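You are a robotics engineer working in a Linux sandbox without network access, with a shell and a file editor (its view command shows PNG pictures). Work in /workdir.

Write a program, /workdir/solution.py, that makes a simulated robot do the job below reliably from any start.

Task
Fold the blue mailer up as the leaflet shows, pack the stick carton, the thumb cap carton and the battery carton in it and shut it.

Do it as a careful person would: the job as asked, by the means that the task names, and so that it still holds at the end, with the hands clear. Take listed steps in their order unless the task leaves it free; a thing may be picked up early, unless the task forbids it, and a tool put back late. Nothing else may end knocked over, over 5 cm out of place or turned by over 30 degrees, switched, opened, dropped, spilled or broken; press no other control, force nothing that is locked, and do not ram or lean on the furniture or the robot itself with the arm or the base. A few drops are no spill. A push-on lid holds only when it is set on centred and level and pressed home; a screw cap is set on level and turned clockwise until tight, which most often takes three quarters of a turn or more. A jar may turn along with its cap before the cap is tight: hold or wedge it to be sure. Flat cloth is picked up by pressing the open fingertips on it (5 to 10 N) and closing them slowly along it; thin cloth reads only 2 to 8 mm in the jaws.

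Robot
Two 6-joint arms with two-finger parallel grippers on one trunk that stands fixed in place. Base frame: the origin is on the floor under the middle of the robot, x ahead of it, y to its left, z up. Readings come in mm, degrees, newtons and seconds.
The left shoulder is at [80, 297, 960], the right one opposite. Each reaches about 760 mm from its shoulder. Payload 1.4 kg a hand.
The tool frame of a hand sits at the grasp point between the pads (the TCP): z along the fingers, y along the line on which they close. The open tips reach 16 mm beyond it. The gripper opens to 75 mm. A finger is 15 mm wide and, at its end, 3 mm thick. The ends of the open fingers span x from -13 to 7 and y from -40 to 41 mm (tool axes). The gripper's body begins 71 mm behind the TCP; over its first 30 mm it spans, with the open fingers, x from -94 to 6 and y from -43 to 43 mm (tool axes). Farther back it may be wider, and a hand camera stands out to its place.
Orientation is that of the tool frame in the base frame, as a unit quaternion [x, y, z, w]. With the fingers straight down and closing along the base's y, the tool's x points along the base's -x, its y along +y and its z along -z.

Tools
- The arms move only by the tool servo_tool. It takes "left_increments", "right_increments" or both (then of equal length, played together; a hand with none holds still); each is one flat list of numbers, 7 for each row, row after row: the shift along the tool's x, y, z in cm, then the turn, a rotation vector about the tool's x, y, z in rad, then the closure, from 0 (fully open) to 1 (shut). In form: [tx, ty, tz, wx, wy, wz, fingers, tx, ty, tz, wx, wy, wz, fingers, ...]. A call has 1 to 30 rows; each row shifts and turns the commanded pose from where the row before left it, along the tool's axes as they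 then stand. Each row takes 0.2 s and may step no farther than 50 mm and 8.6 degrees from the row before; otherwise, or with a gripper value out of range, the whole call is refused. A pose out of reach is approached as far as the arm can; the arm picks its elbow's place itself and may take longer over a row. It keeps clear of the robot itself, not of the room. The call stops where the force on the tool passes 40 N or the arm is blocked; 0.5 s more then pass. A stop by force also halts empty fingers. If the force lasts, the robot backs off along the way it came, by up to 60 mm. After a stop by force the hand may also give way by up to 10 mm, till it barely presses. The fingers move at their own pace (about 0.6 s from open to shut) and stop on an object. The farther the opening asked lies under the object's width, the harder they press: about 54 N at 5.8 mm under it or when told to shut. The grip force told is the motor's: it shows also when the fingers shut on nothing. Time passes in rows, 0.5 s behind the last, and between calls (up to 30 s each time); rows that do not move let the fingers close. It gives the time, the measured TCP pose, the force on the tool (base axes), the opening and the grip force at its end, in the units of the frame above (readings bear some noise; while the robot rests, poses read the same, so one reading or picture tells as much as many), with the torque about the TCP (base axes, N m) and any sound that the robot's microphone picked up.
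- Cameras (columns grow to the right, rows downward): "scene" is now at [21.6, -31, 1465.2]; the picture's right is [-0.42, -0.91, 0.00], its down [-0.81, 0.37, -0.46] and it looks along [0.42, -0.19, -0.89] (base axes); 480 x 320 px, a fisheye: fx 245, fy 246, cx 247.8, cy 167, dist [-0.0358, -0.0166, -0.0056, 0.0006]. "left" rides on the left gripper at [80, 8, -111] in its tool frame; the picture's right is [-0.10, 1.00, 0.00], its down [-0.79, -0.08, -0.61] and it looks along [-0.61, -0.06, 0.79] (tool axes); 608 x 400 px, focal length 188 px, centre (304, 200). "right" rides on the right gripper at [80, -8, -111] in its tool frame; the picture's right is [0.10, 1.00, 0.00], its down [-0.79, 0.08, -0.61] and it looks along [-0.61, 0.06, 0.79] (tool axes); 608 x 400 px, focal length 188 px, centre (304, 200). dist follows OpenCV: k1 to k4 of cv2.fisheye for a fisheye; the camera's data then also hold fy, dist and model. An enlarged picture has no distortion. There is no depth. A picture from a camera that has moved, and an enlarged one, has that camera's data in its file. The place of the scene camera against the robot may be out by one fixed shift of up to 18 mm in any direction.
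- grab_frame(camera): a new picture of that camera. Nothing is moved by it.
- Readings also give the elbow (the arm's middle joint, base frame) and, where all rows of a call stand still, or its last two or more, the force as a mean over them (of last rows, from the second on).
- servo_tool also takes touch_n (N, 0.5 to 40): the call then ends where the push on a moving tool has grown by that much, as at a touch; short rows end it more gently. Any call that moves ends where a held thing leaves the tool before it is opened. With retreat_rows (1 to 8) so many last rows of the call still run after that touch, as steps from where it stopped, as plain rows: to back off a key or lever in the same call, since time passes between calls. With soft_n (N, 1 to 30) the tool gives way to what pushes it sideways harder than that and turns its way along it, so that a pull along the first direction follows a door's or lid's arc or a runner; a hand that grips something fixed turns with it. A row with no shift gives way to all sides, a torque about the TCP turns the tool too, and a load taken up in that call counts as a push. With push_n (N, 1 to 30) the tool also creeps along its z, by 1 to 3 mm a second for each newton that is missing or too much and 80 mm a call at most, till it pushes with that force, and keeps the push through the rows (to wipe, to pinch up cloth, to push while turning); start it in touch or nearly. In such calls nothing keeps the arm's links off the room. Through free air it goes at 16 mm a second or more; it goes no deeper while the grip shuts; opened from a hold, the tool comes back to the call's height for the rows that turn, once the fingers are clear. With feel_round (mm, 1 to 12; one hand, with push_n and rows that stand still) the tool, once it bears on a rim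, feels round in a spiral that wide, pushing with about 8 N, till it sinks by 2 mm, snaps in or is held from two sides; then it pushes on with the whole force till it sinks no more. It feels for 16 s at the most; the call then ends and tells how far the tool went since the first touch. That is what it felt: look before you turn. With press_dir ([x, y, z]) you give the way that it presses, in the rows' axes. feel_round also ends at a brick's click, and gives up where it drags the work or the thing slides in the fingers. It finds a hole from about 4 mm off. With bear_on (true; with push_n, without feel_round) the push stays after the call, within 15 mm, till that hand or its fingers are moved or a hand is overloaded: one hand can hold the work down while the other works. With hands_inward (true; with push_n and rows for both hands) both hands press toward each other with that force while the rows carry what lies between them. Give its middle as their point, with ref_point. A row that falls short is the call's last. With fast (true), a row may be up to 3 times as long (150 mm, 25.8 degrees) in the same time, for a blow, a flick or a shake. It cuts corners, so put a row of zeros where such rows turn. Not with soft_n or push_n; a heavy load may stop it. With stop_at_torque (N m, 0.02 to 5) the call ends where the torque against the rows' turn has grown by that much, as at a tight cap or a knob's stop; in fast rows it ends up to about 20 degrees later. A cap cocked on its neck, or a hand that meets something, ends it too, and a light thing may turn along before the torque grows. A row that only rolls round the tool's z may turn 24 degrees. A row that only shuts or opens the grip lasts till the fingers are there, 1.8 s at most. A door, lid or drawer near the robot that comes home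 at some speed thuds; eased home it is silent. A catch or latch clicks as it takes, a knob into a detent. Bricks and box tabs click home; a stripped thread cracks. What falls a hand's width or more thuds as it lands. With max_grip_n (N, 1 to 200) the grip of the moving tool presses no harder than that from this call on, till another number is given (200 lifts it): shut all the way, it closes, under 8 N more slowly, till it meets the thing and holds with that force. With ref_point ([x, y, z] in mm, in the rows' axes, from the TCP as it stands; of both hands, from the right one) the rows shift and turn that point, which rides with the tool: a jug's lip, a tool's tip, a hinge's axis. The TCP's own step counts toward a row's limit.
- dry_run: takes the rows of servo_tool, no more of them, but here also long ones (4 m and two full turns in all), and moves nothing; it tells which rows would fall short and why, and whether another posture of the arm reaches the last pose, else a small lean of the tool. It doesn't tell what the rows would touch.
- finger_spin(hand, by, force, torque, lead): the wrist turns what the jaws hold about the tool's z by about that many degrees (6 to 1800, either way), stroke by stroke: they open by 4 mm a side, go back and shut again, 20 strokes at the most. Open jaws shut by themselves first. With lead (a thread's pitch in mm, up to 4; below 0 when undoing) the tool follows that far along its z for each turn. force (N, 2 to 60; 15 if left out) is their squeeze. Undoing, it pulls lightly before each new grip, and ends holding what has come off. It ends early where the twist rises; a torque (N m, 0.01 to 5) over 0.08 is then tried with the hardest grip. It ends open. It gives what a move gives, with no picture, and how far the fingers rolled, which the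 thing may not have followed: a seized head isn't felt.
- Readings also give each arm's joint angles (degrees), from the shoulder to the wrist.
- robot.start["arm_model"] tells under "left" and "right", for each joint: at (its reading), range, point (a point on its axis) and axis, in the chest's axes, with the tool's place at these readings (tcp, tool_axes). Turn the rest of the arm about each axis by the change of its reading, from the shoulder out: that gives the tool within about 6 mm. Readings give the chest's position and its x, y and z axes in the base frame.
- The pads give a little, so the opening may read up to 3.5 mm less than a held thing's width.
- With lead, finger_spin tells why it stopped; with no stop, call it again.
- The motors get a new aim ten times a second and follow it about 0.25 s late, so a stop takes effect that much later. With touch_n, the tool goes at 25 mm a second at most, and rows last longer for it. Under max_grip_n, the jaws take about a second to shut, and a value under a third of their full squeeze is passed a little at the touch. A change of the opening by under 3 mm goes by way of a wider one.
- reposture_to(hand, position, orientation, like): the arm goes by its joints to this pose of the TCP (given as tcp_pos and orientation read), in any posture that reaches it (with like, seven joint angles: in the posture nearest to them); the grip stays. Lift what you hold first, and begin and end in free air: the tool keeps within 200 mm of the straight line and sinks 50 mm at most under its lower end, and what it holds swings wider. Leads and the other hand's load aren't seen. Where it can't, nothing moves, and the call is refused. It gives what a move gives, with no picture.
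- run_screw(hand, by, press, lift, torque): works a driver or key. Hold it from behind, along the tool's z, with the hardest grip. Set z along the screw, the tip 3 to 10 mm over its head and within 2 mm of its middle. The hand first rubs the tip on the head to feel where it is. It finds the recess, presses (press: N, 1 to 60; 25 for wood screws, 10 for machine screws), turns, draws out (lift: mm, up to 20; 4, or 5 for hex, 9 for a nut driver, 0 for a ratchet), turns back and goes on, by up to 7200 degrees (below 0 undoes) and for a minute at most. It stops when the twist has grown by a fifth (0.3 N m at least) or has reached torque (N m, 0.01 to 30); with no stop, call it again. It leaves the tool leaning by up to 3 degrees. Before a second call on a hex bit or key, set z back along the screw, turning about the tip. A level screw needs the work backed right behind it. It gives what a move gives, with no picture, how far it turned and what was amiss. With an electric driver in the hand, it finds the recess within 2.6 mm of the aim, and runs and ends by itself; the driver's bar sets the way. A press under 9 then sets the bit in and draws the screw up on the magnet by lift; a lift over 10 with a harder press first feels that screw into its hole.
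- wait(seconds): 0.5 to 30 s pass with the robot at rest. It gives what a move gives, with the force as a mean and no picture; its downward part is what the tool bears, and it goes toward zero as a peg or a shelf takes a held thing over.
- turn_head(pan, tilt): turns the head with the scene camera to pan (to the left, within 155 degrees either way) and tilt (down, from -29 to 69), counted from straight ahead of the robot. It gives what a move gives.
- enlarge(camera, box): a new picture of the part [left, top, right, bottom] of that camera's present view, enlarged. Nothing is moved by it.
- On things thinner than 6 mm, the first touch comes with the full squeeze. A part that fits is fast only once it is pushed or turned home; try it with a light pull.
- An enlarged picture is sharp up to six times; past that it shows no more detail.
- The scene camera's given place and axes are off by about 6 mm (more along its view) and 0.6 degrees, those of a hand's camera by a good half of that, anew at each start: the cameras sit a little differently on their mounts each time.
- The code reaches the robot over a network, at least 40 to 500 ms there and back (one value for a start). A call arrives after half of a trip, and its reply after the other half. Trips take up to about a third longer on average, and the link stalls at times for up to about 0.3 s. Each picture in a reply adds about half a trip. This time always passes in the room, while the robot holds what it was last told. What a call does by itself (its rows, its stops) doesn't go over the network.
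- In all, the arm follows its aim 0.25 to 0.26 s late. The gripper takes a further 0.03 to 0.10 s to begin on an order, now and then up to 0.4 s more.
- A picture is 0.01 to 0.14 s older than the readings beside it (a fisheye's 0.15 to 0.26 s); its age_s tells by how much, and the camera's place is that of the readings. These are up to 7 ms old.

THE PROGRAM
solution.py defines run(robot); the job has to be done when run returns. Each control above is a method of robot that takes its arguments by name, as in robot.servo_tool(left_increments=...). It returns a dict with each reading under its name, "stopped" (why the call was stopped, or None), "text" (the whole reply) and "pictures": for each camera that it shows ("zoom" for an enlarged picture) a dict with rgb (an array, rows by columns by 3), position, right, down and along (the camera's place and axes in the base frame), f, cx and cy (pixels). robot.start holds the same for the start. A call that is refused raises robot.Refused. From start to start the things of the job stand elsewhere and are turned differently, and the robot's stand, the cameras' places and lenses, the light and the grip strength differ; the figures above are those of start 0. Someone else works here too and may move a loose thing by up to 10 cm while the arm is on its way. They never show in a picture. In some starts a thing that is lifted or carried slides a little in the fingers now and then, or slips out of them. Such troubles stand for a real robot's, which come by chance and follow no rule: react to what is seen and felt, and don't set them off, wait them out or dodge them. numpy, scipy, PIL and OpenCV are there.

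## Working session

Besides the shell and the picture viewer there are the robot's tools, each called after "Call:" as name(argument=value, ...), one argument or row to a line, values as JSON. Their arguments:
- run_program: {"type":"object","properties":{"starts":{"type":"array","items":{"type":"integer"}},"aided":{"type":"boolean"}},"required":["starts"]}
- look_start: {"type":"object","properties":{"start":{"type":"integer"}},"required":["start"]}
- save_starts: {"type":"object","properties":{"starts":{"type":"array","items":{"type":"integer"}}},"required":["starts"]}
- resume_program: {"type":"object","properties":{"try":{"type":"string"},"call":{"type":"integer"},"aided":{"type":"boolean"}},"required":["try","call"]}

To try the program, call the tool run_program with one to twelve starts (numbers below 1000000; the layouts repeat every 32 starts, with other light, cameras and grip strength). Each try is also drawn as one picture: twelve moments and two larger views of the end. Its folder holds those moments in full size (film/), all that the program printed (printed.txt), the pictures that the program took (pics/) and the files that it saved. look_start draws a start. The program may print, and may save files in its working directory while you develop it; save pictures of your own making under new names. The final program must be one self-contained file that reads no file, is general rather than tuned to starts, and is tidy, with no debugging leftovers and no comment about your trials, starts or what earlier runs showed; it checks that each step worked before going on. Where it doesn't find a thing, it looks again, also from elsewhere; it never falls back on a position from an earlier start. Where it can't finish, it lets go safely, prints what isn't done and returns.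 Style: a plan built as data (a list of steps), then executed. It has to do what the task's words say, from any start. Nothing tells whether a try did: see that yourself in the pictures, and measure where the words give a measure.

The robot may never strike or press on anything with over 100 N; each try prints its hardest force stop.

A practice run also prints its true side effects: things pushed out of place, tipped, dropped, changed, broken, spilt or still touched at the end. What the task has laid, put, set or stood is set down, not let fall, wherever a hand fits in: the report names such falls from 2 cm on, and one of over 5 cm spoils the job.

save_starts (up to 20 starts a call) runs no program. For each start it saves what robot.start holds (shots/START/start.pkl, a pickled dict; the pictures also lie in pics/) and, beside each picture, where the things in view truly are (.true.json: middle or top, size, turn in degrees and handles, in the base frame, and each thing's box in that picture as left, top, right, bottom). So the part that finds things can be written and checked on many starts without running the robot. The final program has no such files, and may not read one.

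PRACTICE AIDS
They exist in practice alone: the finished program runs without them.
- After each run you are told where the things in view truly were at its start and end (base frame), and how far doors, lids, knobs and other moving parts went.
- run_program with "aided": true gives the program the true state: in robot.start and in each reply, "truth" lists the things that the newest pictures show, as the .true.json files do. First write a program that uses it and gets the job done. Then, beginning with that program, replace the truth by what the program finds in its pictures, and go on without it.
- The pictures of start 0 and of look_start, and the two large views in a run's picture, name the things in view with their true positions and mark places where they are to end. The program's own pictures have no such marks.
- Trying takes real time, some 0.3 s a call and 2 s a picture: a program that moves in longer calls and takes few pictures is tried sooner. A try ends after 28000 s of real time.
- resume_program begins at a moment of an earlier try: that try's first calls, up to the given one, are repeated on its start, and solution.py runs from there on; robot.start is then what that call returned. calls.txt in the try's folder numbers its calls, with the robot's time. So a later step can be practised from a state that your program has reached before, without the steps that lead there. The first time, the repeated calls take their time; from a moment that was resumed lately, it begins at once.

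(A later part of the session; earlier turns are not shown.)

```bash
cd /workdir; sed -n 341,668p dev/xlib.py; echo ------; cat dev/x23.py; echo -----; cat dev/x27.py
```

```text
def roll(j,s,H,up=35):
    b=j.body; h=hand_of(s); o=hand_of(-s); mv=lambda w,**k:j.move(**{h:w},**k)
    u=lambda a:vec(cos(a),0,sin(a))
    RR=lambda t:turn(Y*t)@turn(X*25)@tool_axes(-Z,-Y)
    def U(p,t,g=0,F=(0,0,0)): return j.aim(vec(p)-3*Y,RR(t),g,F,(0,g/2,16),s)
    def K(al,rho,r,t,g=0,F=1.5):
        be=al+rho; p=vec(88.2,0,1.5)+71.1*u(al)+6.8*u(al+rho/2)+r*u(be)+5*u(be-90)
        return U(p,t,g,F*u(be+90))
    def V(t,g,z,F=(-3,0,-2),close=None): return j.aim((89.7,0,z),RR(t),g if close is None else close,F,(0,-g/2,16),s)
    j.move(**{o:[H(),H(dz=up,roll=3).slowly(8)],h:b.swing(h,U((275,-10,70),55))}); shot(j,(130*s,0,30),150); tstat(j,'lifted',o)
    mv([U((265,-10,16),55),U((260,-10,10),55).slowly(),U((205,-5,12),55).slowly(8)])
    j.move(**{o:[H(dz=5).slowly(8),H().slowly(),H(0,12)]}); shot(j,(130*s,0,30),150); tstat(j,'lowered',o); j.box=true_blank(SPY.truth); mark(j,'under')
    mv([K(8,35,45,55),K(20,42,45,55),K(38,50,42,52),K(55,55,40,50)],step=12); shot(j,(100*s,0,50),120); stat(j,'55',h)
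    mv([K(60,56,40,50,30),K(65,58,40,50,60),K(78,60,38,50,60),V(50,60,52),V(40,58,42),V(25,49,38)],step=12); shot(j,(70*s,0,50),120); tstat(j,'120',h)
    mv([V(10,38,28),V(3,34,22),V(0,34,12,(-1,0,-3))],step=12); tstat(j,'150',h); mark(j,'prelock')
    mv([V(0,g,15,(-1,0,0)) for g in (26,18)]+[V(0,12,15,(0,0,0),0)]*5+[V(0,10,13,(0,0,-15),0)]*2,grip=12); tstat(j,'lock',h)
    mv([V(0,10,13,(0,0,0),0)]*2+[V(0,10,13,(0,0,0),25)]*4+[V(0,10,100,(0,0,0),25)]); tstat(j,'up',h)
    T=lambda z,F=0:j.aim((83,0,z),turn(Y*5)@tool_axes(-Z,X),0,(0,0,-F),TIP,s)
    mv([T(100),T(84),T(75,2).slowly(),T(75,18),T(75,18),T(75),T(110)],grip=200); shot(j,(70*s,0,50),120); tstat(j,'pressed',h)
def ear(j,s,e,top=155,wall=86):
    b=j.body; h=hand_of(s)
    def Q(a,F=0,gap=0):
        u=vec(cos(a),-e*sin(a),0); n=vec(sin(a),e*cos(a),0)
        if e>0: R=turn(Z*np.interp(a,(-30,60,150),(0,-8,-35)))@turn(Y*52)@tool_axes(-Z,-Y); d=np.interp(a,(0,90,150),(8,3,7))
        else: R=turn(Z*np.interp(a,(0,90,150),(-32,-15,8)))@turn(Y*45)@tool_axes(-Z,X); d=np.interp(a,(0,90,150),(6,6,8))
        W=turn(X*e*(wall-90))
        return j.aim(vec(85,51.5*e,1.5)+W@(vec(0,0,20)+35*u+(d+gap)*n),R,0,-F*W@n,TIP,s)
    a0=-5
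    out=j.box.R@vec(50*s,0,35)
    j.move(**{h:b.swing(h,Q(a0,gap=14).shifted(out))+[Q(a0,gap=14).shifted(out),Q(a0,gap=14),Q(a0)]})
    A=list(range(a0+5,top+1,5))
    j.move(**{h:[Q(a,0.5+0.1*elastic(a-a0)/.035) for a in A]}); b.robot.wait(seconds=4); shot(j,(70*s,0,40),120); stat(j,f'to {top}',h)
    j.move(**{h:[Q(a,(a-90)/20) for a in range(top-5,89,-10)]+[Q(85,gap=15),Q(85,gap=15).shifted(out*(1,1,2))]}); shot(j); stat(j,'free',h)
def HS(j,s): return lambda F=(0,0,0),dz=0: j.aim((158,0,3+dz),turn(Y*38)@tool_axes(-Z,X),70,F,(6,0,15),s)
def overfold(j,wait=15):
    b=j.body; R0=turn(Y*-28)@tool_axes(-Z,-X); sg=np.sign(R0[1,1])
    def P(a,F=0,T=0,g=30,gap=0):
        u=vec(0,-cos(a),sin(a)); n=vec(0,-sin(a),-cos(a))
        return j.aim(vec(-30,-51.5,1.5)+53*u+(1.5+gap)*n,R0,g,-F*n-T*u,(5,-sg*g/2,16))
    press(j,'right',HS(j,1),22)
    j.move(left=[P(90,2,g=0),P(90,2,g=0),P(90,3,g=15),P(90,3),P(90,3)]); tstat(j,'open','left')
    F=lambda a:0.28*min(elastic(a),np.radians(a-48))/.053+np.interp(a,(125,155),(0,9))
    for A in (range(95,126,5),range(130,156,5)):
        j.move(left=[P(a,F(a),np.interp(a,(90,110,140),(1,2,0))) for a in A]); shot(j,(0,-20,40),140); tstat(j,f'to {A[-1]}','left')
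    b.robot.wait(seconds=wait)
    j.move(left=[P(a,(a-90)/10) for a in range(150,89,-10)]+[P(90,gap=13)]); tstat(j,'free','left')
    j.move(left=[G(j,1,30).slowly(12)]+[G(j,1,g) for g in (20,10,0,0,0)]+[G(j,1,0,12)]); tstat(j,'pinch','left'); unpress(j,'right',HS(j,1))
def chain_aims(j,s):
    u=lambda a:vec(cos(a),0,sin(a))
    RR=lambda t:turn(Y*t)@turn(X*np.interp(t,(0,50),(30,25)))@tool_axes(-Z,-Y)
    def U(p,t,g=0,F=(0,0,0)): return j.aim(vec(p)-3*Y,RR(t),g,F,(0,g/2,16),s)
    def K(al,rho,r,t,g=0,F=1.5):
        be=al+rho; p=vec(88.2,0,1.5)+71.1*u(al)+6.8*u(al+rho/2)+r*u(be)+5*u(be-90)
        return U(p,t,g,F*u(be+90))
    def V(t,g,z,F=(-3,0,-2),close=None): return j.aim((89.7,0,z),RR(t),g if close is None else close,F,(0,-g/2,16),s)
    return U,K,V
def curl(j,s):
    b=j.body; h=hand_of(s); o=hand_of(-s); mv=lambda w,**k:j.move(**{h:w},**k); U,K,V=chain_aims(j,s); H=lambda *a,**k:G(j,s,*a,**k)
    j.move(**{o:[H(),H(dz=28,roll=3).slowly(8)],h:b.swing(h,U((275,-10,70),55))}); tstat(j,'lifted',o)
    mv([U((265,-10,16),55),U((260,-10,10),55).slowly(),U((205,-5,12),55).slowly(8)])
    j.move(**{o:[H(dz=5).slowly(8),H().slowly(),H(0,12)]})
    mv([K(8,35,45,55),K(20,42,45,55),K(38,50,42,52),K(55,55,40,50)],step=12); stat(j,'55',h)
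    mv([U((175,0,75),52),U((235,-10,55),55),U((255,-15,70),52),U((240,-25,170),45)],step=20); shot(j); stat(j,'curled',h)
def E(j,s,wall,g=0,F=0,back=0,dz=0,roll=0):
    W=turn(X*(wall-90)); R=turn(Y*-roll)@W@turn(X*42)@tool_axes(-Z,-Y)
    return j.aim(vec(-85,51.5,1.5)+W@vec(0,-25,38)-back*R[:,2]+dz*Z,R,g,(0,0,-F),TIP,s)
def roll(j,s,H,up=28):
    b=j.body; h=hand_of(s); o=hand_of(-s); mv=lambda w,**k:j.move(**{h:w},**k); U,K,V=chain_aims(j,s)
    j.move(**{o:[H(),H(dz=up,roll=3).slowly(8)],h:b.swing(h,U((275,-10,70),55))}); shot(j,(130*s,0,30),150); tstat(j,'lifted',o)
    mv([U((265,-10,16),55),U((260,-10,10),55).slowly(),U((205,-5,12),55).slowly(8)])
    j.move(**{o:[H(dz=5).slowly(8),H().slowly(),H(F=14)]}); shot(j,(100*s,0,30),170); tstat(j,'lowered',o); j.box=true_blank(SPY.truth)
    mv([K(8,35,45,55),K(20,42,45,55),K(38,50,42,52),K(55,55,40,50),K(60,56,40,50,30),K(65,58,40,50,60),K(78,60,38,50,60),V(50,60,52),V(40,58,42),V(25,49,38)],step=12); shot(j,(70*s,0,50),120); tstat(j,'120',h)
    mv([V(10,38,28),V(3,34,22),V(0,34,12,(-1,0,-3))],step=12); tstat(j,'150',h); mark(j,f'prelock{s}')
    mv([V(0,g,14,(-1,0,-2)) for g in (26,18)]+[V(0,12,14,(0,0,-2),0)]*4,grip=11); tstat(j,'11',h)
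    for g in (14,18,24):
        if b.arms[h].opening>9.6: mv([V(0,10,13,(0,0,-2),0)]*5,grip=g); tstat(j,g,h)
    mv([V(0,10,13,(0,0,-12),0)]*2); tstat(j,'lock',h)
    mv([V(0,10,13,(0,0,0),0)]*2+[V(0,10,13,(0,0,0),25)]*4+[V(0,10,100,(0,0,0),25)]); tstat(j,'up',h)
    T=lambda z,F=0:j.aim((83.5,0,z),turn(Z*-25)@turn(Y*15)@tool_axes(-Z,X),0,(0,0,-F),TIP,s)
    mv([T(100),T(84),T(75,2).slowly(),T(75,18),T(75,18),T(75),T(110)],grip=200); shot(j,(70*s,0,50),120); tstat(j,'pressed',h)
def grasp(j,s,F=12):
    h=hand_of(-s); j.move(**{h:j.body.swing(h,G(j,s,40,dz=70))+[G(j,s,40,dz=35),G(j,s,40).slowly(10)]+[G(j,s,g) for g in(25,10,0,0,0)]+[G(j,s,0,F)]},grip=200); tstat(j,'grasp',h)
def ungrasp(j,s):
    h=hand_of(-s); j.move(**{h:[G(j,s),G(j,s)]+[G(j,s,30)]*3+[G(j,s,30,dz=70),G(j,s,30,dz=110).shifted(j.box.R@vec(-110*s,-20,0))]})
def W(j,s,g=0,F=0,dz=0,roll=0): return j.aim((84.8,-3,38+dz),turn(Y*roll)@turn(X*30)@tool_axes(-Z,-Y),g,(0,0,-F),TIP,s)
def roll(j,s,H,up=28):
    b=j.body; h=hand_of(s); o=hand_of(-s); mv=lambda w,**k:j.move(**{h:w},**k); U,K,V=chain_aims(j,s)
    j.move(**{o:[H(),H(dz=up,roll=3).slowly(8)],h:b.swing(h,U((275,-10,70),55))}); shot(j,(130*s,0,30),150); tstat(j,'lifted',o)
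    mv([U((265,-10,16),55),U((260,-10,10),55).slowly(),U((205,-5,12),55).slowly(8)])
    j.move(**{o:[H(dz=5).slowly(8),H().slowly(),H(F=14)]}); shot(j,(100*s,0,30),170); tstat(j,'lowered',o); j.box=true_blank(SPY.truth)
    mv([K(8,35,45,55),K(20,42,45,55),K(38,50,42,52),K(55,55,40,50),K(60,56,40,50,30),K(65,58,40,50,60),K(78,60,38,50,60),V(50,60,52),V(40,58,42),V(25,49,38)],step=12); shot(j,(70*s,0,50),120); tstat(j,'120',h)
    mv([V(10,38,28),V(3,34,22),V(0,34,12,(-1,0,-3))],step=12); tstat(j,'150',h)
def lock(j,s):
    b=j.body; h=hand_of(s); mv=lambda w,**k:j.move(**{h:w},**k); U,K,V=chain_aims(j,s)
    mv([V(0,g,14,(-1,0,-2)) for g in (26,18)]+[V(0,12,14,(0,0,-2),0)]*4,grip=14); tstat(j,'14',h)
    for g in (18,24):
        if b.arms[h].opening>9.6: mv([V(0,10,13,(0,0,-2),0)]*5,grip=g); tstat(j,g,h)
    mv([V(0,10,13,(0,0,0),0)]*2+[V(0,10,13,(0,0,0),25)]*4+[V(0,10,100,(0,0,0),25).shifted(j.box.R@Y*-25)]); tstat(j,'up',h)
    T=lambda z,F=0,y=-12:j.aim((84,y,z),turn(X*22)@turn(Y*10)@tool_axes(-Z,X),0,(0,0,-F),TIP,s)
    mv([T(100,y=-25),T(86),T(75,2).slowly(),T(75,18),T(75,18)],grip=200); stat(j,'press',h)
    mv([T(75),T(110)]); shot(j,(70*s,0,50),120); tstat(j,'pressed',h)
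def lock(j,s):
    b=j.body; h=hand_of(s); mv=lambda w,**k:j.move(**{h:w},**k); U,K,V=chain_aims(j,s)
    mv([V(0,g,20,(-1,0,0)) for g in (26,18)]+[V(0,12,20,(0,0,0),0)]*5+[V(0,10,20,(0,0,0),13)]*3,grip=26); tstat(j,'hard',h)
    mv([V(0,10,24,(0,0,0),13)]+[V(0,10,24,(0,0,0),0)]*5+[V(0,10,z,(0,0,-F),0) for z,F in((22,5),(18,10),(14,14),(11,16),(10,16),(10,16))],grip=6); tstat(j,'slid',h)
    mv([V(0,10,13,(0,0,0),0)]+[V(0,10,13,(0,0,0),25)]*4+[V(0,10,100,(0,0,0),25).shifted(j.box.R@Y*-25)],grip=200); tstat(j,'up',h)
    T=lambda z,F=0,y=-10:j.aim((84,y,z),turn(X*18)@turn(Y*10)@tool_axes(-Z,X),0,(0,0,-F),TIP,s)
    mv([T(100,y=-25),T(86),T(75,2).slowly(),T(75,27),T(75,27),T(75,27)]); stat(j,'press',h)
    mv([T(75),T(110)]); shot(j,(70*s,0,50),120); tstat(j,'pressed',h)
def hinge(p,axis,a): return Frame(p,turn(axis*a))@Frame(-vec(p))
def lid_frame(bw,lid): return hinge((0,51.5,1.5),X,bw)@hinge((0,122.3,1.5),X,lid)
def WG(j,s,bw,lid,a,g=0,back=0,F=0):
    P=lid_frame(bw,lid)@hinge((76.7,0,1.5),-Y,a); R=turn(Z*-30)@tool_axes(-Y,X)
    return j.aim(P(vec(76.7+44,122.3+54,1.5)-back*R[:,2]),P.R@R,g,(0,0,-F),TIP,s)
def wings(j):
    b=j.body; bw=KNOWN.get('BW',86); l0=KNOWN.get('Lid',0); both=lambda f,**k:j.move(**{hand_of(s):f(s) for s in(1,-1)},**k)
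    both(lambda s:b.swing(hand_of(s),WG(j,s,bw,l0,0,40,80))); 
    both(lambda s:[WG(j,s,bw,l0,0,40,80),WG(j,s,bw,l0,0,40,35),WG(j,s,bw,l0,0,40).slowly(10)]+[WG(j,s,bw,l0,0,g) for g in(25,12,0,0,0)],grip=200); shot(j,(0,40,100),220); tstat(j,'pinch','left'); tstat(j,'pinch','right')
    j.box=level_frame(425,0,740,-90); both(lambda s:[WG(j,s,bw,l0,0).shifted(Z*5).slowly(8)]); tstat(j,'moved','left')
    both(lambda s:[WG(j,s,bw,-4,a,F=1) for a in range(0,101,5)]); shot(j,(0,20,100),180); tstat(j,'folded','left'); tstat(j,'folded','right')
    both(lambda s:[WG(j,s,bw,l,np.interp(l,(15,30),(100,92)),F=2) for l in range(0,36,5)]); shot(j,(0,20,100),180); tstat(j,'pulled','left'); tstat(j,'pulled','right')
    both(lambda s:[WG(j,s,bw,35,90,14)]*3+[WG(j,s,bw,35,90,14,45)]); shot(j,(0,20,100),180); tstat(j,'free','left')
    both(lambda s:[WG(j,s,bw,20,60,14,70)]); shot(j,(0,20,100),180); tstat(j,'away','left')
def WG(j,s,bw,lid,a,g=0,back=0,F=0):
    P=lid_frame(bw,lid)@hinge((76.7,0,1.5),-Y,a); R=turn(Z*-(30 if s<0 else 60-0.6*max(lid,0)))@tool_axes(-Y,X)
    return j.aim(P(vec(76.7+(44 if s<0 else 40),122.3+56,1.5)-back*R[:,2]),P.R@R,g,(0,0,-F),TIP,s)
def wings(j):
    b=j.body; bw=KNOWN.get('BW',90); l0=KNOWN.get('Lid',0); both=lambda f,**k:j.move(**{hand_of(s):f(s) for s in(1,-1)},**k)
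    both(lambda s:b.swing(hand_of(s),WG(j,s,bw,l0,0,40,80))); 
    both(lambda s:[WG(j,s,bw,l0,0,40,80),WG(j,s,bw,l0,0,40,35),WG(j,s,bw,l0,0,40).slowly(10)]+[WG(j,s,bw,l0,0,g) for g in(25,12,0,0,0,0)],grip=20); tstat(j,'pinch','left'); tstat(j,'pinch','right')
    j.box=level_frame(430,0,740,-90); both(lambda s:[WG(j,s,bw,l0,0).shifted(Z*5).slowly(8)]); tstat(j,'moved','left')
    both(lambda s:[WG(j,s,bw,0,a,F=2) for a in range(0,99,7)]); shot(j,(0,20,100),180); tstat(j,'folded','left'); tstat(j,'folded','right')
    both(lambda s:[WG(j,s,bw,l,np.interp(l,(15,30),(98,92)),F=3) for l in range(0,36,5)]); shot(j,(0,20,100),180); tstat(j,'pulled','left'); tstat(j,'pulled','right')
    both(lambda s:[WG(j,s,bw,35,90,14)]*3+[WG(j,s,bw,35,90,14,40)],grip=200); shot(j,(0,20,100),180); tstat(j,'free','left')
    both(lambda s:[WG(j,s,bw,35,90,14,40).shifted(j.box.R@vec(110*s,0,40))]); shot(j,(0,20,100),180); tstat(j,'away','left')
def HT(j,s): return lambda F=(0,0,0),dz=0: j.aim((87+dz*.5,5,74+dz),turn(Y*42)@tool_axes(-Z,X),60,F,(-2,0,15),s)
def tuck_aim(j,s,bw,lid,a,F=0,gap=0,r=48):
    P=lid_frame(bw,lid)@hinge((0,221.9,1.5),X,a); t=bw-90+lid+a
    R=turn(X*np.interp(t,(30,90,160),(-10,5,25)))@turn(Y*35)@tool_axes(-Z,X)
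    n=P.R@Z; u=P.R@Y
    return j.aim(P((18,221.9+r,-gap-np.interp(t,(30,60,90,120,160),(3,2,2,2,3)))),R,0,F*n-0.4*F*u*(a<80),TIP,s)
def tuck(j,s=-1):
    b=j.body; h=hand_of(s); o=hand_of(-s); bw=KNOWN.get('BW',90); l0=KNOWN.get('Lid',35); mv=lambda w,**k:j.move(**{h:w},**k)
    press(j,o,HT(j,-s),15); stat(j,'hold',o)
    Q=lambda *a,**k:tuck_aim(j,s,bw,*a,**k); F=lambda a:0.5+0.24*elastic(a)/.048
    mv(b.swing(h,Q(l0,0,gap=20).shifted(Z*50))+[Q(l0,0,gap=20),Q(l0,0)]); shot(j,(0,0,100),180); stat(j,'at',h)
    L=lambda a:np.interp(a,(0,40,115),(l0,45,45))
    for A in(range(5,61,5),range(65,121,5)):
        mv([Q(L(a),a,F(a)) for a in A]); shot(j,(0,0,100),180); stat(j,f'to {A[-1]}',h)
    mv([Q(l,np.interp(l,(45,60,70),(120,116,110)),F(110),r=np.interp(l,(45,55,70),(48,44,28))) for l in range(48,71,3)]); shot(j,(0,0,100),180); stat(j,'in',h)
    mv([Q(70,105,0,gap=15,r=28),Q(70,105,0,gap=15,r=28).shifted(Z*70)]); shot(j,(0,0,100),180); stat(j,'off',h)
    def P(l,F=0,gap=0): return j.aim(lid_frame(bw,l)((20,205,-gap)),turn(Y*25)@tool_axes(-Z,X),0,(0,0,-F),TIP,s)
    mv([P(65,gap=20),P(65)]+[P(l,4).slowly(6) for l in range(70,91,5)]+[P(90,12)]*3); shot(j,(0,0,100),180); stat(j,'shut',h)
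    j.move(**{h:[P(90),P(90,gap=100)],o:[HT(j,-s)(),HT(j,-s)(dz=100)]}); b.robot.wait(seconds=5); shot(j,(0,0,70),150); stat(j,'end',h)
def WG(j,s,bw,lid,a,g=0,back=0,F=0):
    P=lid_frame(bw,lid)@hinge((76.7,0,1.5),-Y,a); R=turn(Z*-(30-0.2*max(lid,0) if s<0 else 60-0.6*max(lid,0)))@tool_axes(-Y,X)
    return j.aim(P(vec(76.7+(43 if s<0 else 38),122.3+62,1.5)-back*R[:,2]),P.R@R,g,(0,0,-F),TIP,s)
def wings(j,top=44):
    b=j.body; bw=KNOWN.get('BW',90); l0=KNOWN.get('Lid',0); both=lambda f,**k:j.move(**{hand_of(s):f(s) for s in(1,-1)},**k)
    both(lambda s:b.swing(hand_of(s),WG(j,s,bw,l0,0,40,80))); 
    both(lambda s:[WG(j,s,bw,l0,0,40,80),WG(j,s,bw,l0,0,40,35),WG(j,s,bw,l0,0,40).slowly(10)]+[WG(j,s,bw,l0,0,g) for g in(25,12,0,0,0,0)],grip=20); tstat(j,'pinch','left')
    j.box=level_frame(430,0,740,-90); both(lambda s:[WG(j,s,bw,l0,0).shifted(Z*5).slowly(8)])
    both(lambda s:[WG(j,s,bw,0,a,F=2) for a in range(0,99,7)]); tstat(j,'folded','left')
    both(lambda s:[WG(j,s,bw,l,np.interp(l,(15,30,top),(98,92,87)),F=3) for l in range(0,top+1,4)]); shot(j,(0,20,100),180); tstat(j,'pulled','left'); tstat(j,'pulled','right'); mark(j,'pulled')
def letgo(j,top=44):
    b=j.body; bw=90
    for s in(1,-1):
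        h=hand_of(s); A=lambda *a:WG(j,s,bw,top,87,*a)
        j.move(**{h:[A(0)]+[A(32)]*3},grip=200); tstat(j,'open',h)
        j.move(**{h:[A(32,35),A(32,50).shifted(j.box.R@vec(20*s,0,20)),A(32,50).shifted(j.box.R@vec(110*s,0,60))]}); shot(j,(0,20,100),180); tstat(j,'away',h)
def LP(j,s,l,F=(0,0,0),gap=0,r=58,x=10,bw=90): return j.aim(lid_frame(bw,l)((x,122.3+r,-gap-np.interp(l,(30,90),(2.5,0)))),turn(X*np.interp(l,(30,70),(-8,0)))@turn(Y*30)@tool_axes(-Z,X),0,F,(6,0,16),s)
< truncated lines 172-199 >
...28)),T=-1) for l in range(48,71,3)],step=12); shot(j,(0,-20,80),160); stat(j,'in',h)
    mv([Q(70,105,0,gap=15,r=28),Q(70,105,0,gap=15,r=28).shifted(Z*70)]); shot(j,(0,-20,80),160); stat(j,'off',h)
    P=lambda l,F=0,gap=0:LP(j,s,l,(0,0,-F),gap,r=82)
    mv([P(60,gap=20),P(60)]+[P(l,4).slowly(6) for l in range(65,91,5)]+[P(90,14)]*3); shot(j,(0,0,70),150); stat(j,'shut',h)
    j.move(**{h:[P(90),P(90,gap=100)],o:[HT(j,-s)(),HT(j,-s)(dz=100)]}); b.robot.wait(seconds=5); shot(j,(0,0,70),150); stat(j,'end',h)
def HT(j,s,g=13,t=52): return lambda F=(0,0,0),dz=0: j.aim((85.5+dz*.3,-12,74+dz),turn(Y*t)@turn(X*25)@tool_axes(-Z,-Y),g,F,(7,g/2+1,16),s)
def lid_down(j,top=47):
    b=j.body; bw=90
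    j.move(**{hand_of(s):[WG(j,s,bw,top,87,F=5)]*2 for s in(1,-1)}); tstat(j,'more','left'); b.robot.wait(seconds=30); b.robot.wait(seconds=30)
    def off(s):
        h=hand_of(s); A=lambda *a:WG(j,s,bw,top-5,87,*a)
        j.move(**{h:[A(0)]+[A(26)]*3+[A(26,35),A(26,45).shifted(j.box.R@vec(20*s,0,20)),A(26,45).shifted(j.box.R@vec(90*s,0,30))]},grip=200); shot(j,(0,20,100),180); tstat(j,'away',h)
    off(1); old=j.box; j.box=new=true_blank(SPY.truth)
    press(j,'right',HT(j,1),16); shot(j,(60,0,80),120); stat(j,'hold','right',vec(7,7.5,16))
    j.box=old; off(-1); j.box=true_blank(SPY.truth); l0=KNOWN.get('Lid',25); mark(j,'held')
    j.move(left=b.swing('left',LP(j,-1,l0,gap=25,x=110,r=80).shifted(Z*30))+[LP(j,-1,l0,gap=25,r=80),LP(j,-1,l0,r=80)])
    j.move(left=[LP(j,-1,l,vec(0,-cos(l),-sin(l))*(1+0.28*np.radians(min(l-l0+8,40))/.08),r=80) for l in range(int(l0)+4,88,4)]+[LP(j,-1,88,(0,0,-7),r=80)],step=15); shot(j,(0,0,70),160); stat(j,'down','left')
def tuck(j,s=-1):
    b=j.body; h=hand_of(s); o=hand_of(-s); mv=lambda w,**k:j.move(**{h:w},**k); Q=lambda *a,**k:TQ(j,s,*a,**k)
    b.robot.wait(seconds=5)
    mv([LP(j,s,l,r=80) for l in (85,70,55,45)]+[LP(j,s,40,gap=20,r=80)]); shot(j,(0,0,100),180); stat(j,'free',h); l0=KNOWN.get('Lid',46); mark(j,'trapped')
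    mv([Q(l0,0,gap=20),Q(l0,0)]+[Q(l,np.interp(l,(l0,86),(0,10)),1) for l in np.linspace(l0,86,8)],step=15); stat(j,'edge',h)
    F=lambda a:1+0.24*elastic(a)/.045
    for A in(range(15,56,5),range(60,86,5),range(88,101,2)):
        mv([Q(over_edge(a),a,F(a),T=np.interp(a,(40,80),(0,1.5)),r=np.interp(a,(85,100),(54,48))) for a in A],step=12); shot(j,(0,-20,80),160); stat(j,f'to {A[-1]} {over_edge(A[-1])}',h)
    mv([Q(l,a,F(a),r=48,T=1.5) for l,a in((50,103),(46,108),(45,114),(45,120))],step=12); shot(j,(0,-20,80),160); stat(j,'clear',h)
    mv([Q(l,np.interp(l,(45,60,70),(120,116,110)),F(110),r=np.interp(l,(45,55,70),(48,44,28)),T=-1) for l in range(48,71,3)],step=12); shot(j,(0,-20,80),160); stat(j,'in',h)
    mv([Q(70,105,0,gap=15,r=28),Q(70,105,0,gap=15,r=28).shifted(Z*70)]); shot(j,(0,-20,80),160); stat(j,'off',h)
    P=lambda l,F=0,gap=0:LP(j,s,l,(0,0,-F),gap,r=82)
    mv([P(60,gap=20),P(60)]+[P(l,4).slowly(6) for l in range(65,91,5)]+[P(90,14)]*3); shot(j,(0,0,70),150); stat(j,'shut',h)
    j.move(**{h:[P(90),P(90,gap=100)],o:[HT(j,-s)(),HT(j,-s)(dz=100)]}); b.robot.wait(seconds=5); shot(j,(0,0,70),150); stat(j,'end',h)
def HT(j,s,t=24): return lambda F=(0,0,0),dz=0: j.aim((84+dz*.3,-20,74+dz),turn(Y*t)@turn(X*22)@tool_axes(-Z,-Y),0,F,(7,0,16),s)
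def land(j,h,H,F,mask=(1,1,0)):
    b=j.body; arm=b.arms[h]; A=H(dz=8)
    j.move(**{h:b.swing(h,H(dz=70))+[H(dz=25),A.slowly(8)]}); stat(j,'above',h,A.touch)
    j.move(**{h:[H((0,0,-2)).slowly(),H((0,0,-5))]}); stat(j,'landed',h,A.touch)
    j.move(**{h:[H((0,0,-F))]}); stat(j,'pressed',h,A.touch)
    assert FAKE or (arm.tool(A.touch)-H().tool(A.touch))[2]>-8
def lid_down(j,top=47):
    b=j.body; bw=90
    j.move(**{hand_of(s):[WG(j,s,bw,top,87,F=5)]*2 for s in(1,-1)}); tstat(j,'more','left'); b.robot.wait(seconds=10)
    def off(s):
        h=hand_of(s); A=lambda *a:WG(j,s,bw,top-5,87,*a)
        j.move(**{h:[A(0)]+[A(26)]*3+[A(26,35),A(26,45).shifted(j.box.R@vec(20*s,0,20)),A(26,45).shifted(j.box.R@vec(70*s,10,40))]},grip=200); shot(j,(0,20,100),180); tstat(j,'away',h)
    off(1); old=j.box; j.box=new=true_blank(SPY.truth)
    land(j,'right',HT(j,1),20); shot(j,(60,0,80),120)
    j.box=old; off(-1); j.box=true_blank(SPY.truth); l0=KNOWN.get('Lid',25); mark(j,'held')
    L=lambda *a,**k:LP(j,-1,*a,**{'x':5,'r':80,**k})
    j.move(left=b.swing('left',L(l0,gap=20,x=110,r=70).shifted(Z*20))+[L(l0,gap=14,r=70),L(l0,r=75)])
    j.move(left=[L(l,vec(0,-cos(l),-sin(l))*(1+0.28*np.radians(min(l-l0+8,40))/.08)) for l in range(int(l0)+4,88,4)]+[L(88,(0,0,-7))],step=15); shot(j,(0,0,70),160); stat(j,'down','left')
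def TQ(j,s,lid,a,F=0,gap=0,r=54,T=0):
    P=lid_frame(90,lid)@hinge((0,221.9,1.5),X,a); t=lid+a
    R=turn(X*np.interp(t,(45,100,160),(-5,5,27)))@turn(Y*35)@tool_axes(-Z,X)
    return j.aim(P((-10,221.9+r,-gap-np.interp(t,(45,90,120,160),(2,0,2,3)))),R,0,F*P.R@Z-T*P.R@Y,(6,0,16),s)
def tuck_frame(lid,a): return lid_frame(90,lid)@hinge((0,221.9,1.5),X,a)
def TK(j,s,lid,a,g=0,back=0,F=0):
    P=tuck_frame(lid,a); beta=np.interp(a,(0,100),(60,80)); R=tool_axes((-cos(beta),-sin(beta),0),X)
    return j.aim(P(vec(38,221.9+33,1.5)-back*R[:,2]),P.R@R,g,F*vec(0,cos(lid),sin(lid)),TIP,s)
def tuck_fold(j,s):
    b=j.body; h=hand_of(s); mv=lambda w,**k:j.move(**{h:w},**k); l0=KNOWN.get('Lid',0); T=lambda *a,**k:TK(j,s,*a,**k)
    mv(b.swing(h,T(l0,0,40,55).shifted(j.box.R@X*s*20))+[T(l0,0,40,45),T(l0,0,40).slowly(10)]+[T(l0,0,g) for g in(25,12,0,0,0)],grip=200); tstat(j,'pinch',h)
    L=lambda a:np.interp(a,(0,40,130),(l0,-8,-42))
    mv([T(L(a),a,F=(0.24*elastic(a)+0.28*elastic(-L(a)))/.1) for a in range(5,131,5)]); b.robot.wait(seconds=15); shot(j,(0,20,110),190); tstat(j,'bent',h)
    mv([T(l,a) for l,a in zip(np.linspace(-42,14,12),np.linspace(130,66,12))]); tstat(j,'back',h)
    mv([T(4,66)]+[T(4,66,30)]*3+[T(4,66,30,50)]); shot(j,(0,20,110),190); tstat(j,'free',h)
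def WV(j,s,a,F=0,gap=0,out=0,hold=False):
    u=vec(cos(a),-sin(a),0); n=vec(sin(a),cos(a),0)
    p=vec(76.7,51.5,126)+np.interp(a,(90,150),(40,36))*u+(np.interp(a,(0,30,90,120),(9,4,1.5,1.5))+gap)*n+out*X
    g=min(60,np.interp(a,(90,115),(72,53.5))-p[1]) if hold else 60
    R=turn(Y*78)@tool_axes(-Z,X)
    return j.aim(p,R,g,-F*n,(0,-np.sign(R[1,1])*g/2,16),s)
def wing(j,s,top=160):
    b=j.body; h=hand_of(s); mv=lambda w,**k:j.move(**{h:w},**k); V=lambda *a,**k:WV(j,s,*a,**k)
    mv(b.swing(h,V(0,gap=18,out=50).shifted(Z*70))+[V(0,gap=18,out=40),V(0,gap=18),V(0)])
    F=lambda a:0.5+0.15*elastic(a)/.04*np.interp(a,(100,135),(1,.4))
    mv([V(a,F(a)) for a in range(5,91,5)]); shot(j,(40*s,20,110),150); stat(j,'90',h)
    mv([V(a,F(a),hold=True) for a in range(95,top+1,5)],step=12,grip=200); b.robot.wait(seconds=6); shot(j,(40*s,20,110),150); tstat(j,'top',h)
    mv([V(a,hold=True) for a in range(top-10,89,-10)]+[V(88,gap=25),V(88,gap=70)]); shot(j,(40*s,20,110),150); stat(j,'free',h)
def CV(j,s,l,a,g=None,F=0,up=0,on='tuck',tilt=None,r=66):
    front=tuck_frame(l,a)((0,221.9+40,0)); rear=lid_frame(90,l)((0,122.3+r,0)); d=rear-front
    t=np.degrees(np.arctan2(d[2],d[1])) if tilt is None else tilt
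    R=turn(X*t)@turn(Y*12)@tool_axes(-Z,X); g=np.linalg.norm(d) if g is None else g; sg=np.sign(R[1,1])
    return j.aim((front if on=='tuck' else rear)+vec(12,0,up),R,g,(0,0,-F),(5,sg*g/2*(-1 if on=='tuck' else 1),16),s)
def shut(j,s):
    b=j.body; h=hand_of(s); mv=lambda w,**k:j.move(**{h:w},**k); C=lambda *a,**k:CV(j,s,*a,**k); l0=KNOWN.get('Lid',0); a0=KNOWN.get('TF',65)
    mv(b.swing(h,C(l0,a0,75,up=25,tilt=0))+[C(l0,a0,75,tilt=0).slowly(8)]); shot(j,(0,0,110),170); stat(j,'at',h)
    mv([C(l,a0+min(10,(l-l0)/2),75,1.5,tilt=np.interp(l,(25,45),(0,-2))) for l in np.linspace(l0,45,10)],step=12); shot(j,(0,0,110),170); stat(j,'45',h)
    mv([C(45,a,F=2) for a in np.linspace(a0+10,114,9)]+[C(45,114,F=2)]*2,step=12); shot(j,(0,0,110),170); tstat(j,'squeezed',h)
    mv([C(l,114,F=2.5) for l in range(48,61,3)],step=12); shot(j,(0,0,110),170); tstat(j,'in',h)
    mv([C(62,105,g,3,on='lid',tilt=t) for g,t in((55,18),(65,8),(75,0))]+[C(l,100,75,4,on='lid',tilt=0).slowly(6) for l in range(66,91,4)]+[C(90,90,75,14,on='lid',tilt=0)]*3); shot(j,(0,0,70),150); stat(j,'shut',h)
    b.robot.wait(seconds=10)
    mv([C(90,90,75,on='lid',tilt=0),C(90,90,75,up=100,on='lid',tilt=0)]); b.robot.wait(seconds=5); shot(j,(0,0,70),150); stat(j,'end',h)
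def G2(j,s,g=0,F=0,dz=0): return G(j,s,g,F,dz+4,roll=13)
def grasp2(j,s,F=18):
    h=hand_of(-s); j.move(**{h:j.body.swing(h,G2(j,s,36,dz=50).shifted(j.box.R@X*-30*s))+[G2(j,s,36,dz=30),G2(j,s,36).slowly(10)]+[G2(j,s,g) for g in(25,10,0,0,0)]+[G2(j,s,0,F)]},grip=200); tstat(j,'grasp',h)
def ungrasp2(j,s):
    h=hand_of(-s); j.move(**{h:[G2(j,s),G2(j,s)]+[G2(j,s,22)]*3+[G2(j,s,22,dz=35).shifted(j.box.R@vec(-25*s,0,0)),G2(j,s,22,dz=60).shifted(j.box.R@vec(-100*s,0,0))]})
def WV(j,s,a,F=0,gap=0,out=0,hold=False):
    u=vec(cos(a),-sin(a),0); n=vec(sin(a),cos(a),0)
    p=vec(76.7,51.5,103)+np.interp(a,(90,150),(38,34))*u+(np.interp(a,(0,30,90,120),(9,4,1.5,1.5))+gap)*n+out*X
    g=min(56,np.interp(a,(90,115),(70,53.5))-p[1]) if hold else np.interp(a,(20,80),(10,56))
    R=turn(Z*np.interp(a,(0,110),(-8,-3)))@turn(Y*64)@tool_axes(-Z,X)
    return j.aim(p,R,g,-F*n,(0,-np.sign(R[1,1])*g/2,16),s)
def CV(j,s,l,a,g=None,F=0,up=0,on='tuck',tilt=None,r=66):
    front=tuck_frame(l,a)((0,221.9+40,0)); rear=lid_frame(90,l)((0,122.3+r,0)); d=rear-front
    t=np.degrees(np.arctan2(d[2],d[1])) if tilt is None else tilt
    R=turn(X*t)@turn(Y*30)@tool_axes(-Z,X); g=np.linalg.norm(d) if g is None else g; sg=np.sign(R[1,1])
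    return j.aim((front if on=='tuck' else rear)+vec(22,0,up),R,g,(0,0,-F),(7,sg*g/2*(-1 if on=='tuck' else 1),16),s)
def CV(j,s,l,a,g=None,F=0,up=0,on='mid',tilt=None,r=66,P=0):
    front=tuck_frame(l,a)((0,221.9+40,0)); rear=lid_frame(90,l)((0,122.3+r,0)); d=rear-front
    t=np.degrees(np.arctan2(d[2],d[1])) if tilt is None else tilt
    R=turn(X*t)@turn(Y*np.interp(t,(-55,0),(62,32)))@tool_axes(-Z,X); g=np.linalg.norm(d) if g is None else g; sg=np.sign(R[1,1]); way=turn(X*t)@Z
    return j.aim(((front+rear)/2 if on=='mid' else rear)+15*X+up*way,R,g,-F*way-P*vec(0,cos(l),sin(l)),(7,0 if on=='mid' else sg*g/2,16),s)
def shut(j,s):
    b=j.body; h=hand_of(s); o=hand_of(-s); mv=lambda w,**k:j.move(**{h:w},**k); C=lambda *a,**k:CV(j,s,*a,**k); l0=KNOWN.get('Lid',0); a0=KNOWN.get('TF',70)
    mv(b.swing(h,C(l0,a0,75,up=10).shifted(j.box.R@X*100*s))+[C(l0,a0,75,up=14).shifted(j.box.R@X*50*s),C(l0,a0,75,up=8),C(l0,a0,75).slowly(8),C(l0,a0)]); shot(j,(0,0,110),170); tstat(j,'at',h)
    mv([C(l,a,F=1.5,P=1) for l,a in zip(np.linspace(l0,40,10),np.linspace(a0+4,100,10))],step=12); shot(j,(0,0,110),170); tstat(j,'40',h)
    mv([C(42,a,F=1.5,P=1) for a in np.linspace(104,120,5)]+[C(42,120,F=1.5,P=1)]*2,step=12); shot(j,(0,0,110),170); tstat(j,'squeezed',h)
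    mv([C(l,120,F=1.5,P=1.5) for l in range(45,61,3)],step=12); shot(j,(0,0,110),170); tstat(j,'in',h)
    mv([C(62,105,g,3,on='lid',tilt=t) for g,t in((55,18),(65,8),(75,0))]); shot(j,(0,0,110),170); tstat(j,'open',h)
    mv([C(l,100,75,5,on='lid',tilt=0).slowly(6) for l in range(66,91,4)]+[C(90,90,75,14,on='lid',tilt=0)]*3); shot(j,(0,0,70),150); stat(j,'shut',h)
    b.robot.wait(seconds=10)
    mv([C(90,90,75,on='lid',tilt=0),C(90,90,75,up=100,on='lid',tilt=0)]); b.robot.wait(seconds=5); shot(j,(0,0,70),150); stat(j,'end',h)
    unpress(j,o,HT(j,-s)); b.robot.wait(seconds=20); shot(j,(0,0,70),150); stat(j,'end',h)
def HT(j,s,t=24): return lambda F=(0,0,0),dz=0: j.aim((83+dz*.4,-22,74+dz),turn(Y*t)@turn(X*22)@tool_axes(-Z,-Y),0,F,(7,0,16),s)
def CV(j,s,l,a,g=None,F=0,up=0,on='mid',tilt=None,r=68,P=0):
    front=tuck_frame(l,a)((0,221.9+40,0)); rear=lid_frame(90,l)((0,122.3+r,0)); d=rear-front
    t=np.degrees(np.arctan2(d[2],d[1])) if tilt is None else tilt
    R=turn(Z*np.interp(t,(-50,-10),(-15,0)))@turn(X*t)@turn(Y*np.interp(t,(-50,-20,10),(65,54,36)))@tool_axes(-Z,X); g=np.linalg.norm(d) if g is None else g; sg=np.sign(R[1,1]); way=turn(X*t)@Z
    return j.aim(((front+rear)/2 if on=='mid' else rear)+20*X+up*way,R,g,-F*way-P*vec(0,cos(l),sin(l)),(7,0 if on=='mid' else sg*g/2,16),s)
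------
def run(robot):
    j=begin(robot,Job); b=j.body
    def done(n): j.box=true_blank(SPY.truth); mark(j,n); j.at_step=n
    def see(): j.box=true_blank(SPY.truth)
    if j.at_step=='bw':
        overfold(j); done('over')
    if j.at_step=='over':
        j.move(left=[G(j,1),G(j,1,dz=8)]); j.box=level_frame(392,20,740,-90); j.move(left=[G(j,1,dz=8).slowly(12),G(j,1,0,3).slowly()]); see(); j.move(left=[G(j,1,0,12)]); see()
        ear(j,1,1,153,wall=68); see(); ear(j,1,-1,145,wall=90); done('right')
    if j.at_step=='right':
        grasp(j,-1); ungrasp(j,1); shot(j); done('handed')
    if j.at_step=='handed':
        ear(j,-1,1,153,wall=66); see(); ear(j,-1,-1,145,wall=90); done('left')
    if j.at_step=='left':
        w=KNOWN.get('BW',65)
        j.move(left=b.swing('left',E(j,1,w,36,back=70))+[E(j,1,w,36,back=40),E(j,1,w,36).slowly(10)]+[E(j,1,w,g) for g in (25,12,0,0,0)]); tstat(j,'ear','left')
        j.move(left=[E(j,1,a,0,(a-w)/4) for a in np.linspace(w,90,6)]+[E(j,1,90,0,15)]); tstat(j,'up','left'); ungrasp(j,-1); shot(j); done('earheld'); need('FW',78)
    if j.at_step=='earheld':
        roll(j,1,lambda **k:E(j,1,90,**k)); done('prelock1')
    if j.at_step=='prelock1':
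        lock(j,1); done('rolled'); need('RWT',80)
    if j.at_step=='rolled':
        j.move(right=b.swing('right',W(j,1,40,dz=70))+[W(j,1,40,dz=40),W(j,1,40).slowly(10)]+[W(j,1,g) for g in(25,15,0,0,0)]+[W(j,1,0,14)],grip=200); tstat(j,'grasp','right')
        j.move(left=[E(j,1,90),E(j,1,90)]+[E(j,1,90,25)]*3+[E(j,1,90,25,back=90)]); shot(j); done('side')
    if j.at_step=='side':
        roll(j,-1,lambda **k:W(j,1,**k)); done('prelock2')
    if j.at_step=='prelock2':
        lock(j,-1); done('rolled2')
    if j.at_step=='rolled2':
        need('LWT',78)
        j.move(right=[W(j,1),W(j,1)]+[W(j,1,25)]*3+[W(j,1,25,dz=70).shifted(j.box.R@Y*-30),W(j,1,25,dz=110).shifted(j.box.R@vec(90,-40,0))],left=[b.arms['left'].aim.shifted(j.box.R@vec(-80,-30,40))]); shot(j); done('box')
    if j.at_step=='box':
        wings(j); j.at_step='pulled'
    if j.at_step=='pulled':
        letgo(j); done('wings')
    if j.at_step=='wings':
        need('Lid',15); tuck(j); done('shut')
-----
def run(robot):
    j=begin(robot,Job); b=j.body
    def done(n): j.box=true_blank(SPY.truth); mark(j,n); j.at_step=n
    def see(): j.box=true_blank(SPY.truth)
    if j.at_step=='box':
        grasp2(j,1); shot(j); see()
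        tuck_fold(j,1); done('tucked'); need('TF',50)
    if j.at_step=='tucked':
        wing(j,1); done('wing1'); need('RLW',70)
    if j.at_step=='wing1':
        grasp2(j,-1); ungrasp2(j,1); shot(j); see()
        wing(j,-1); done('wing2'); need('LLW',70)
    if j.at_step=='wing2':
        land(j,'left',HT(j,-1),20); ungrasp2(j,-1); shot(j); done('held')
    if j.at_step=='held':
        shut(j,1); done('shut')
```

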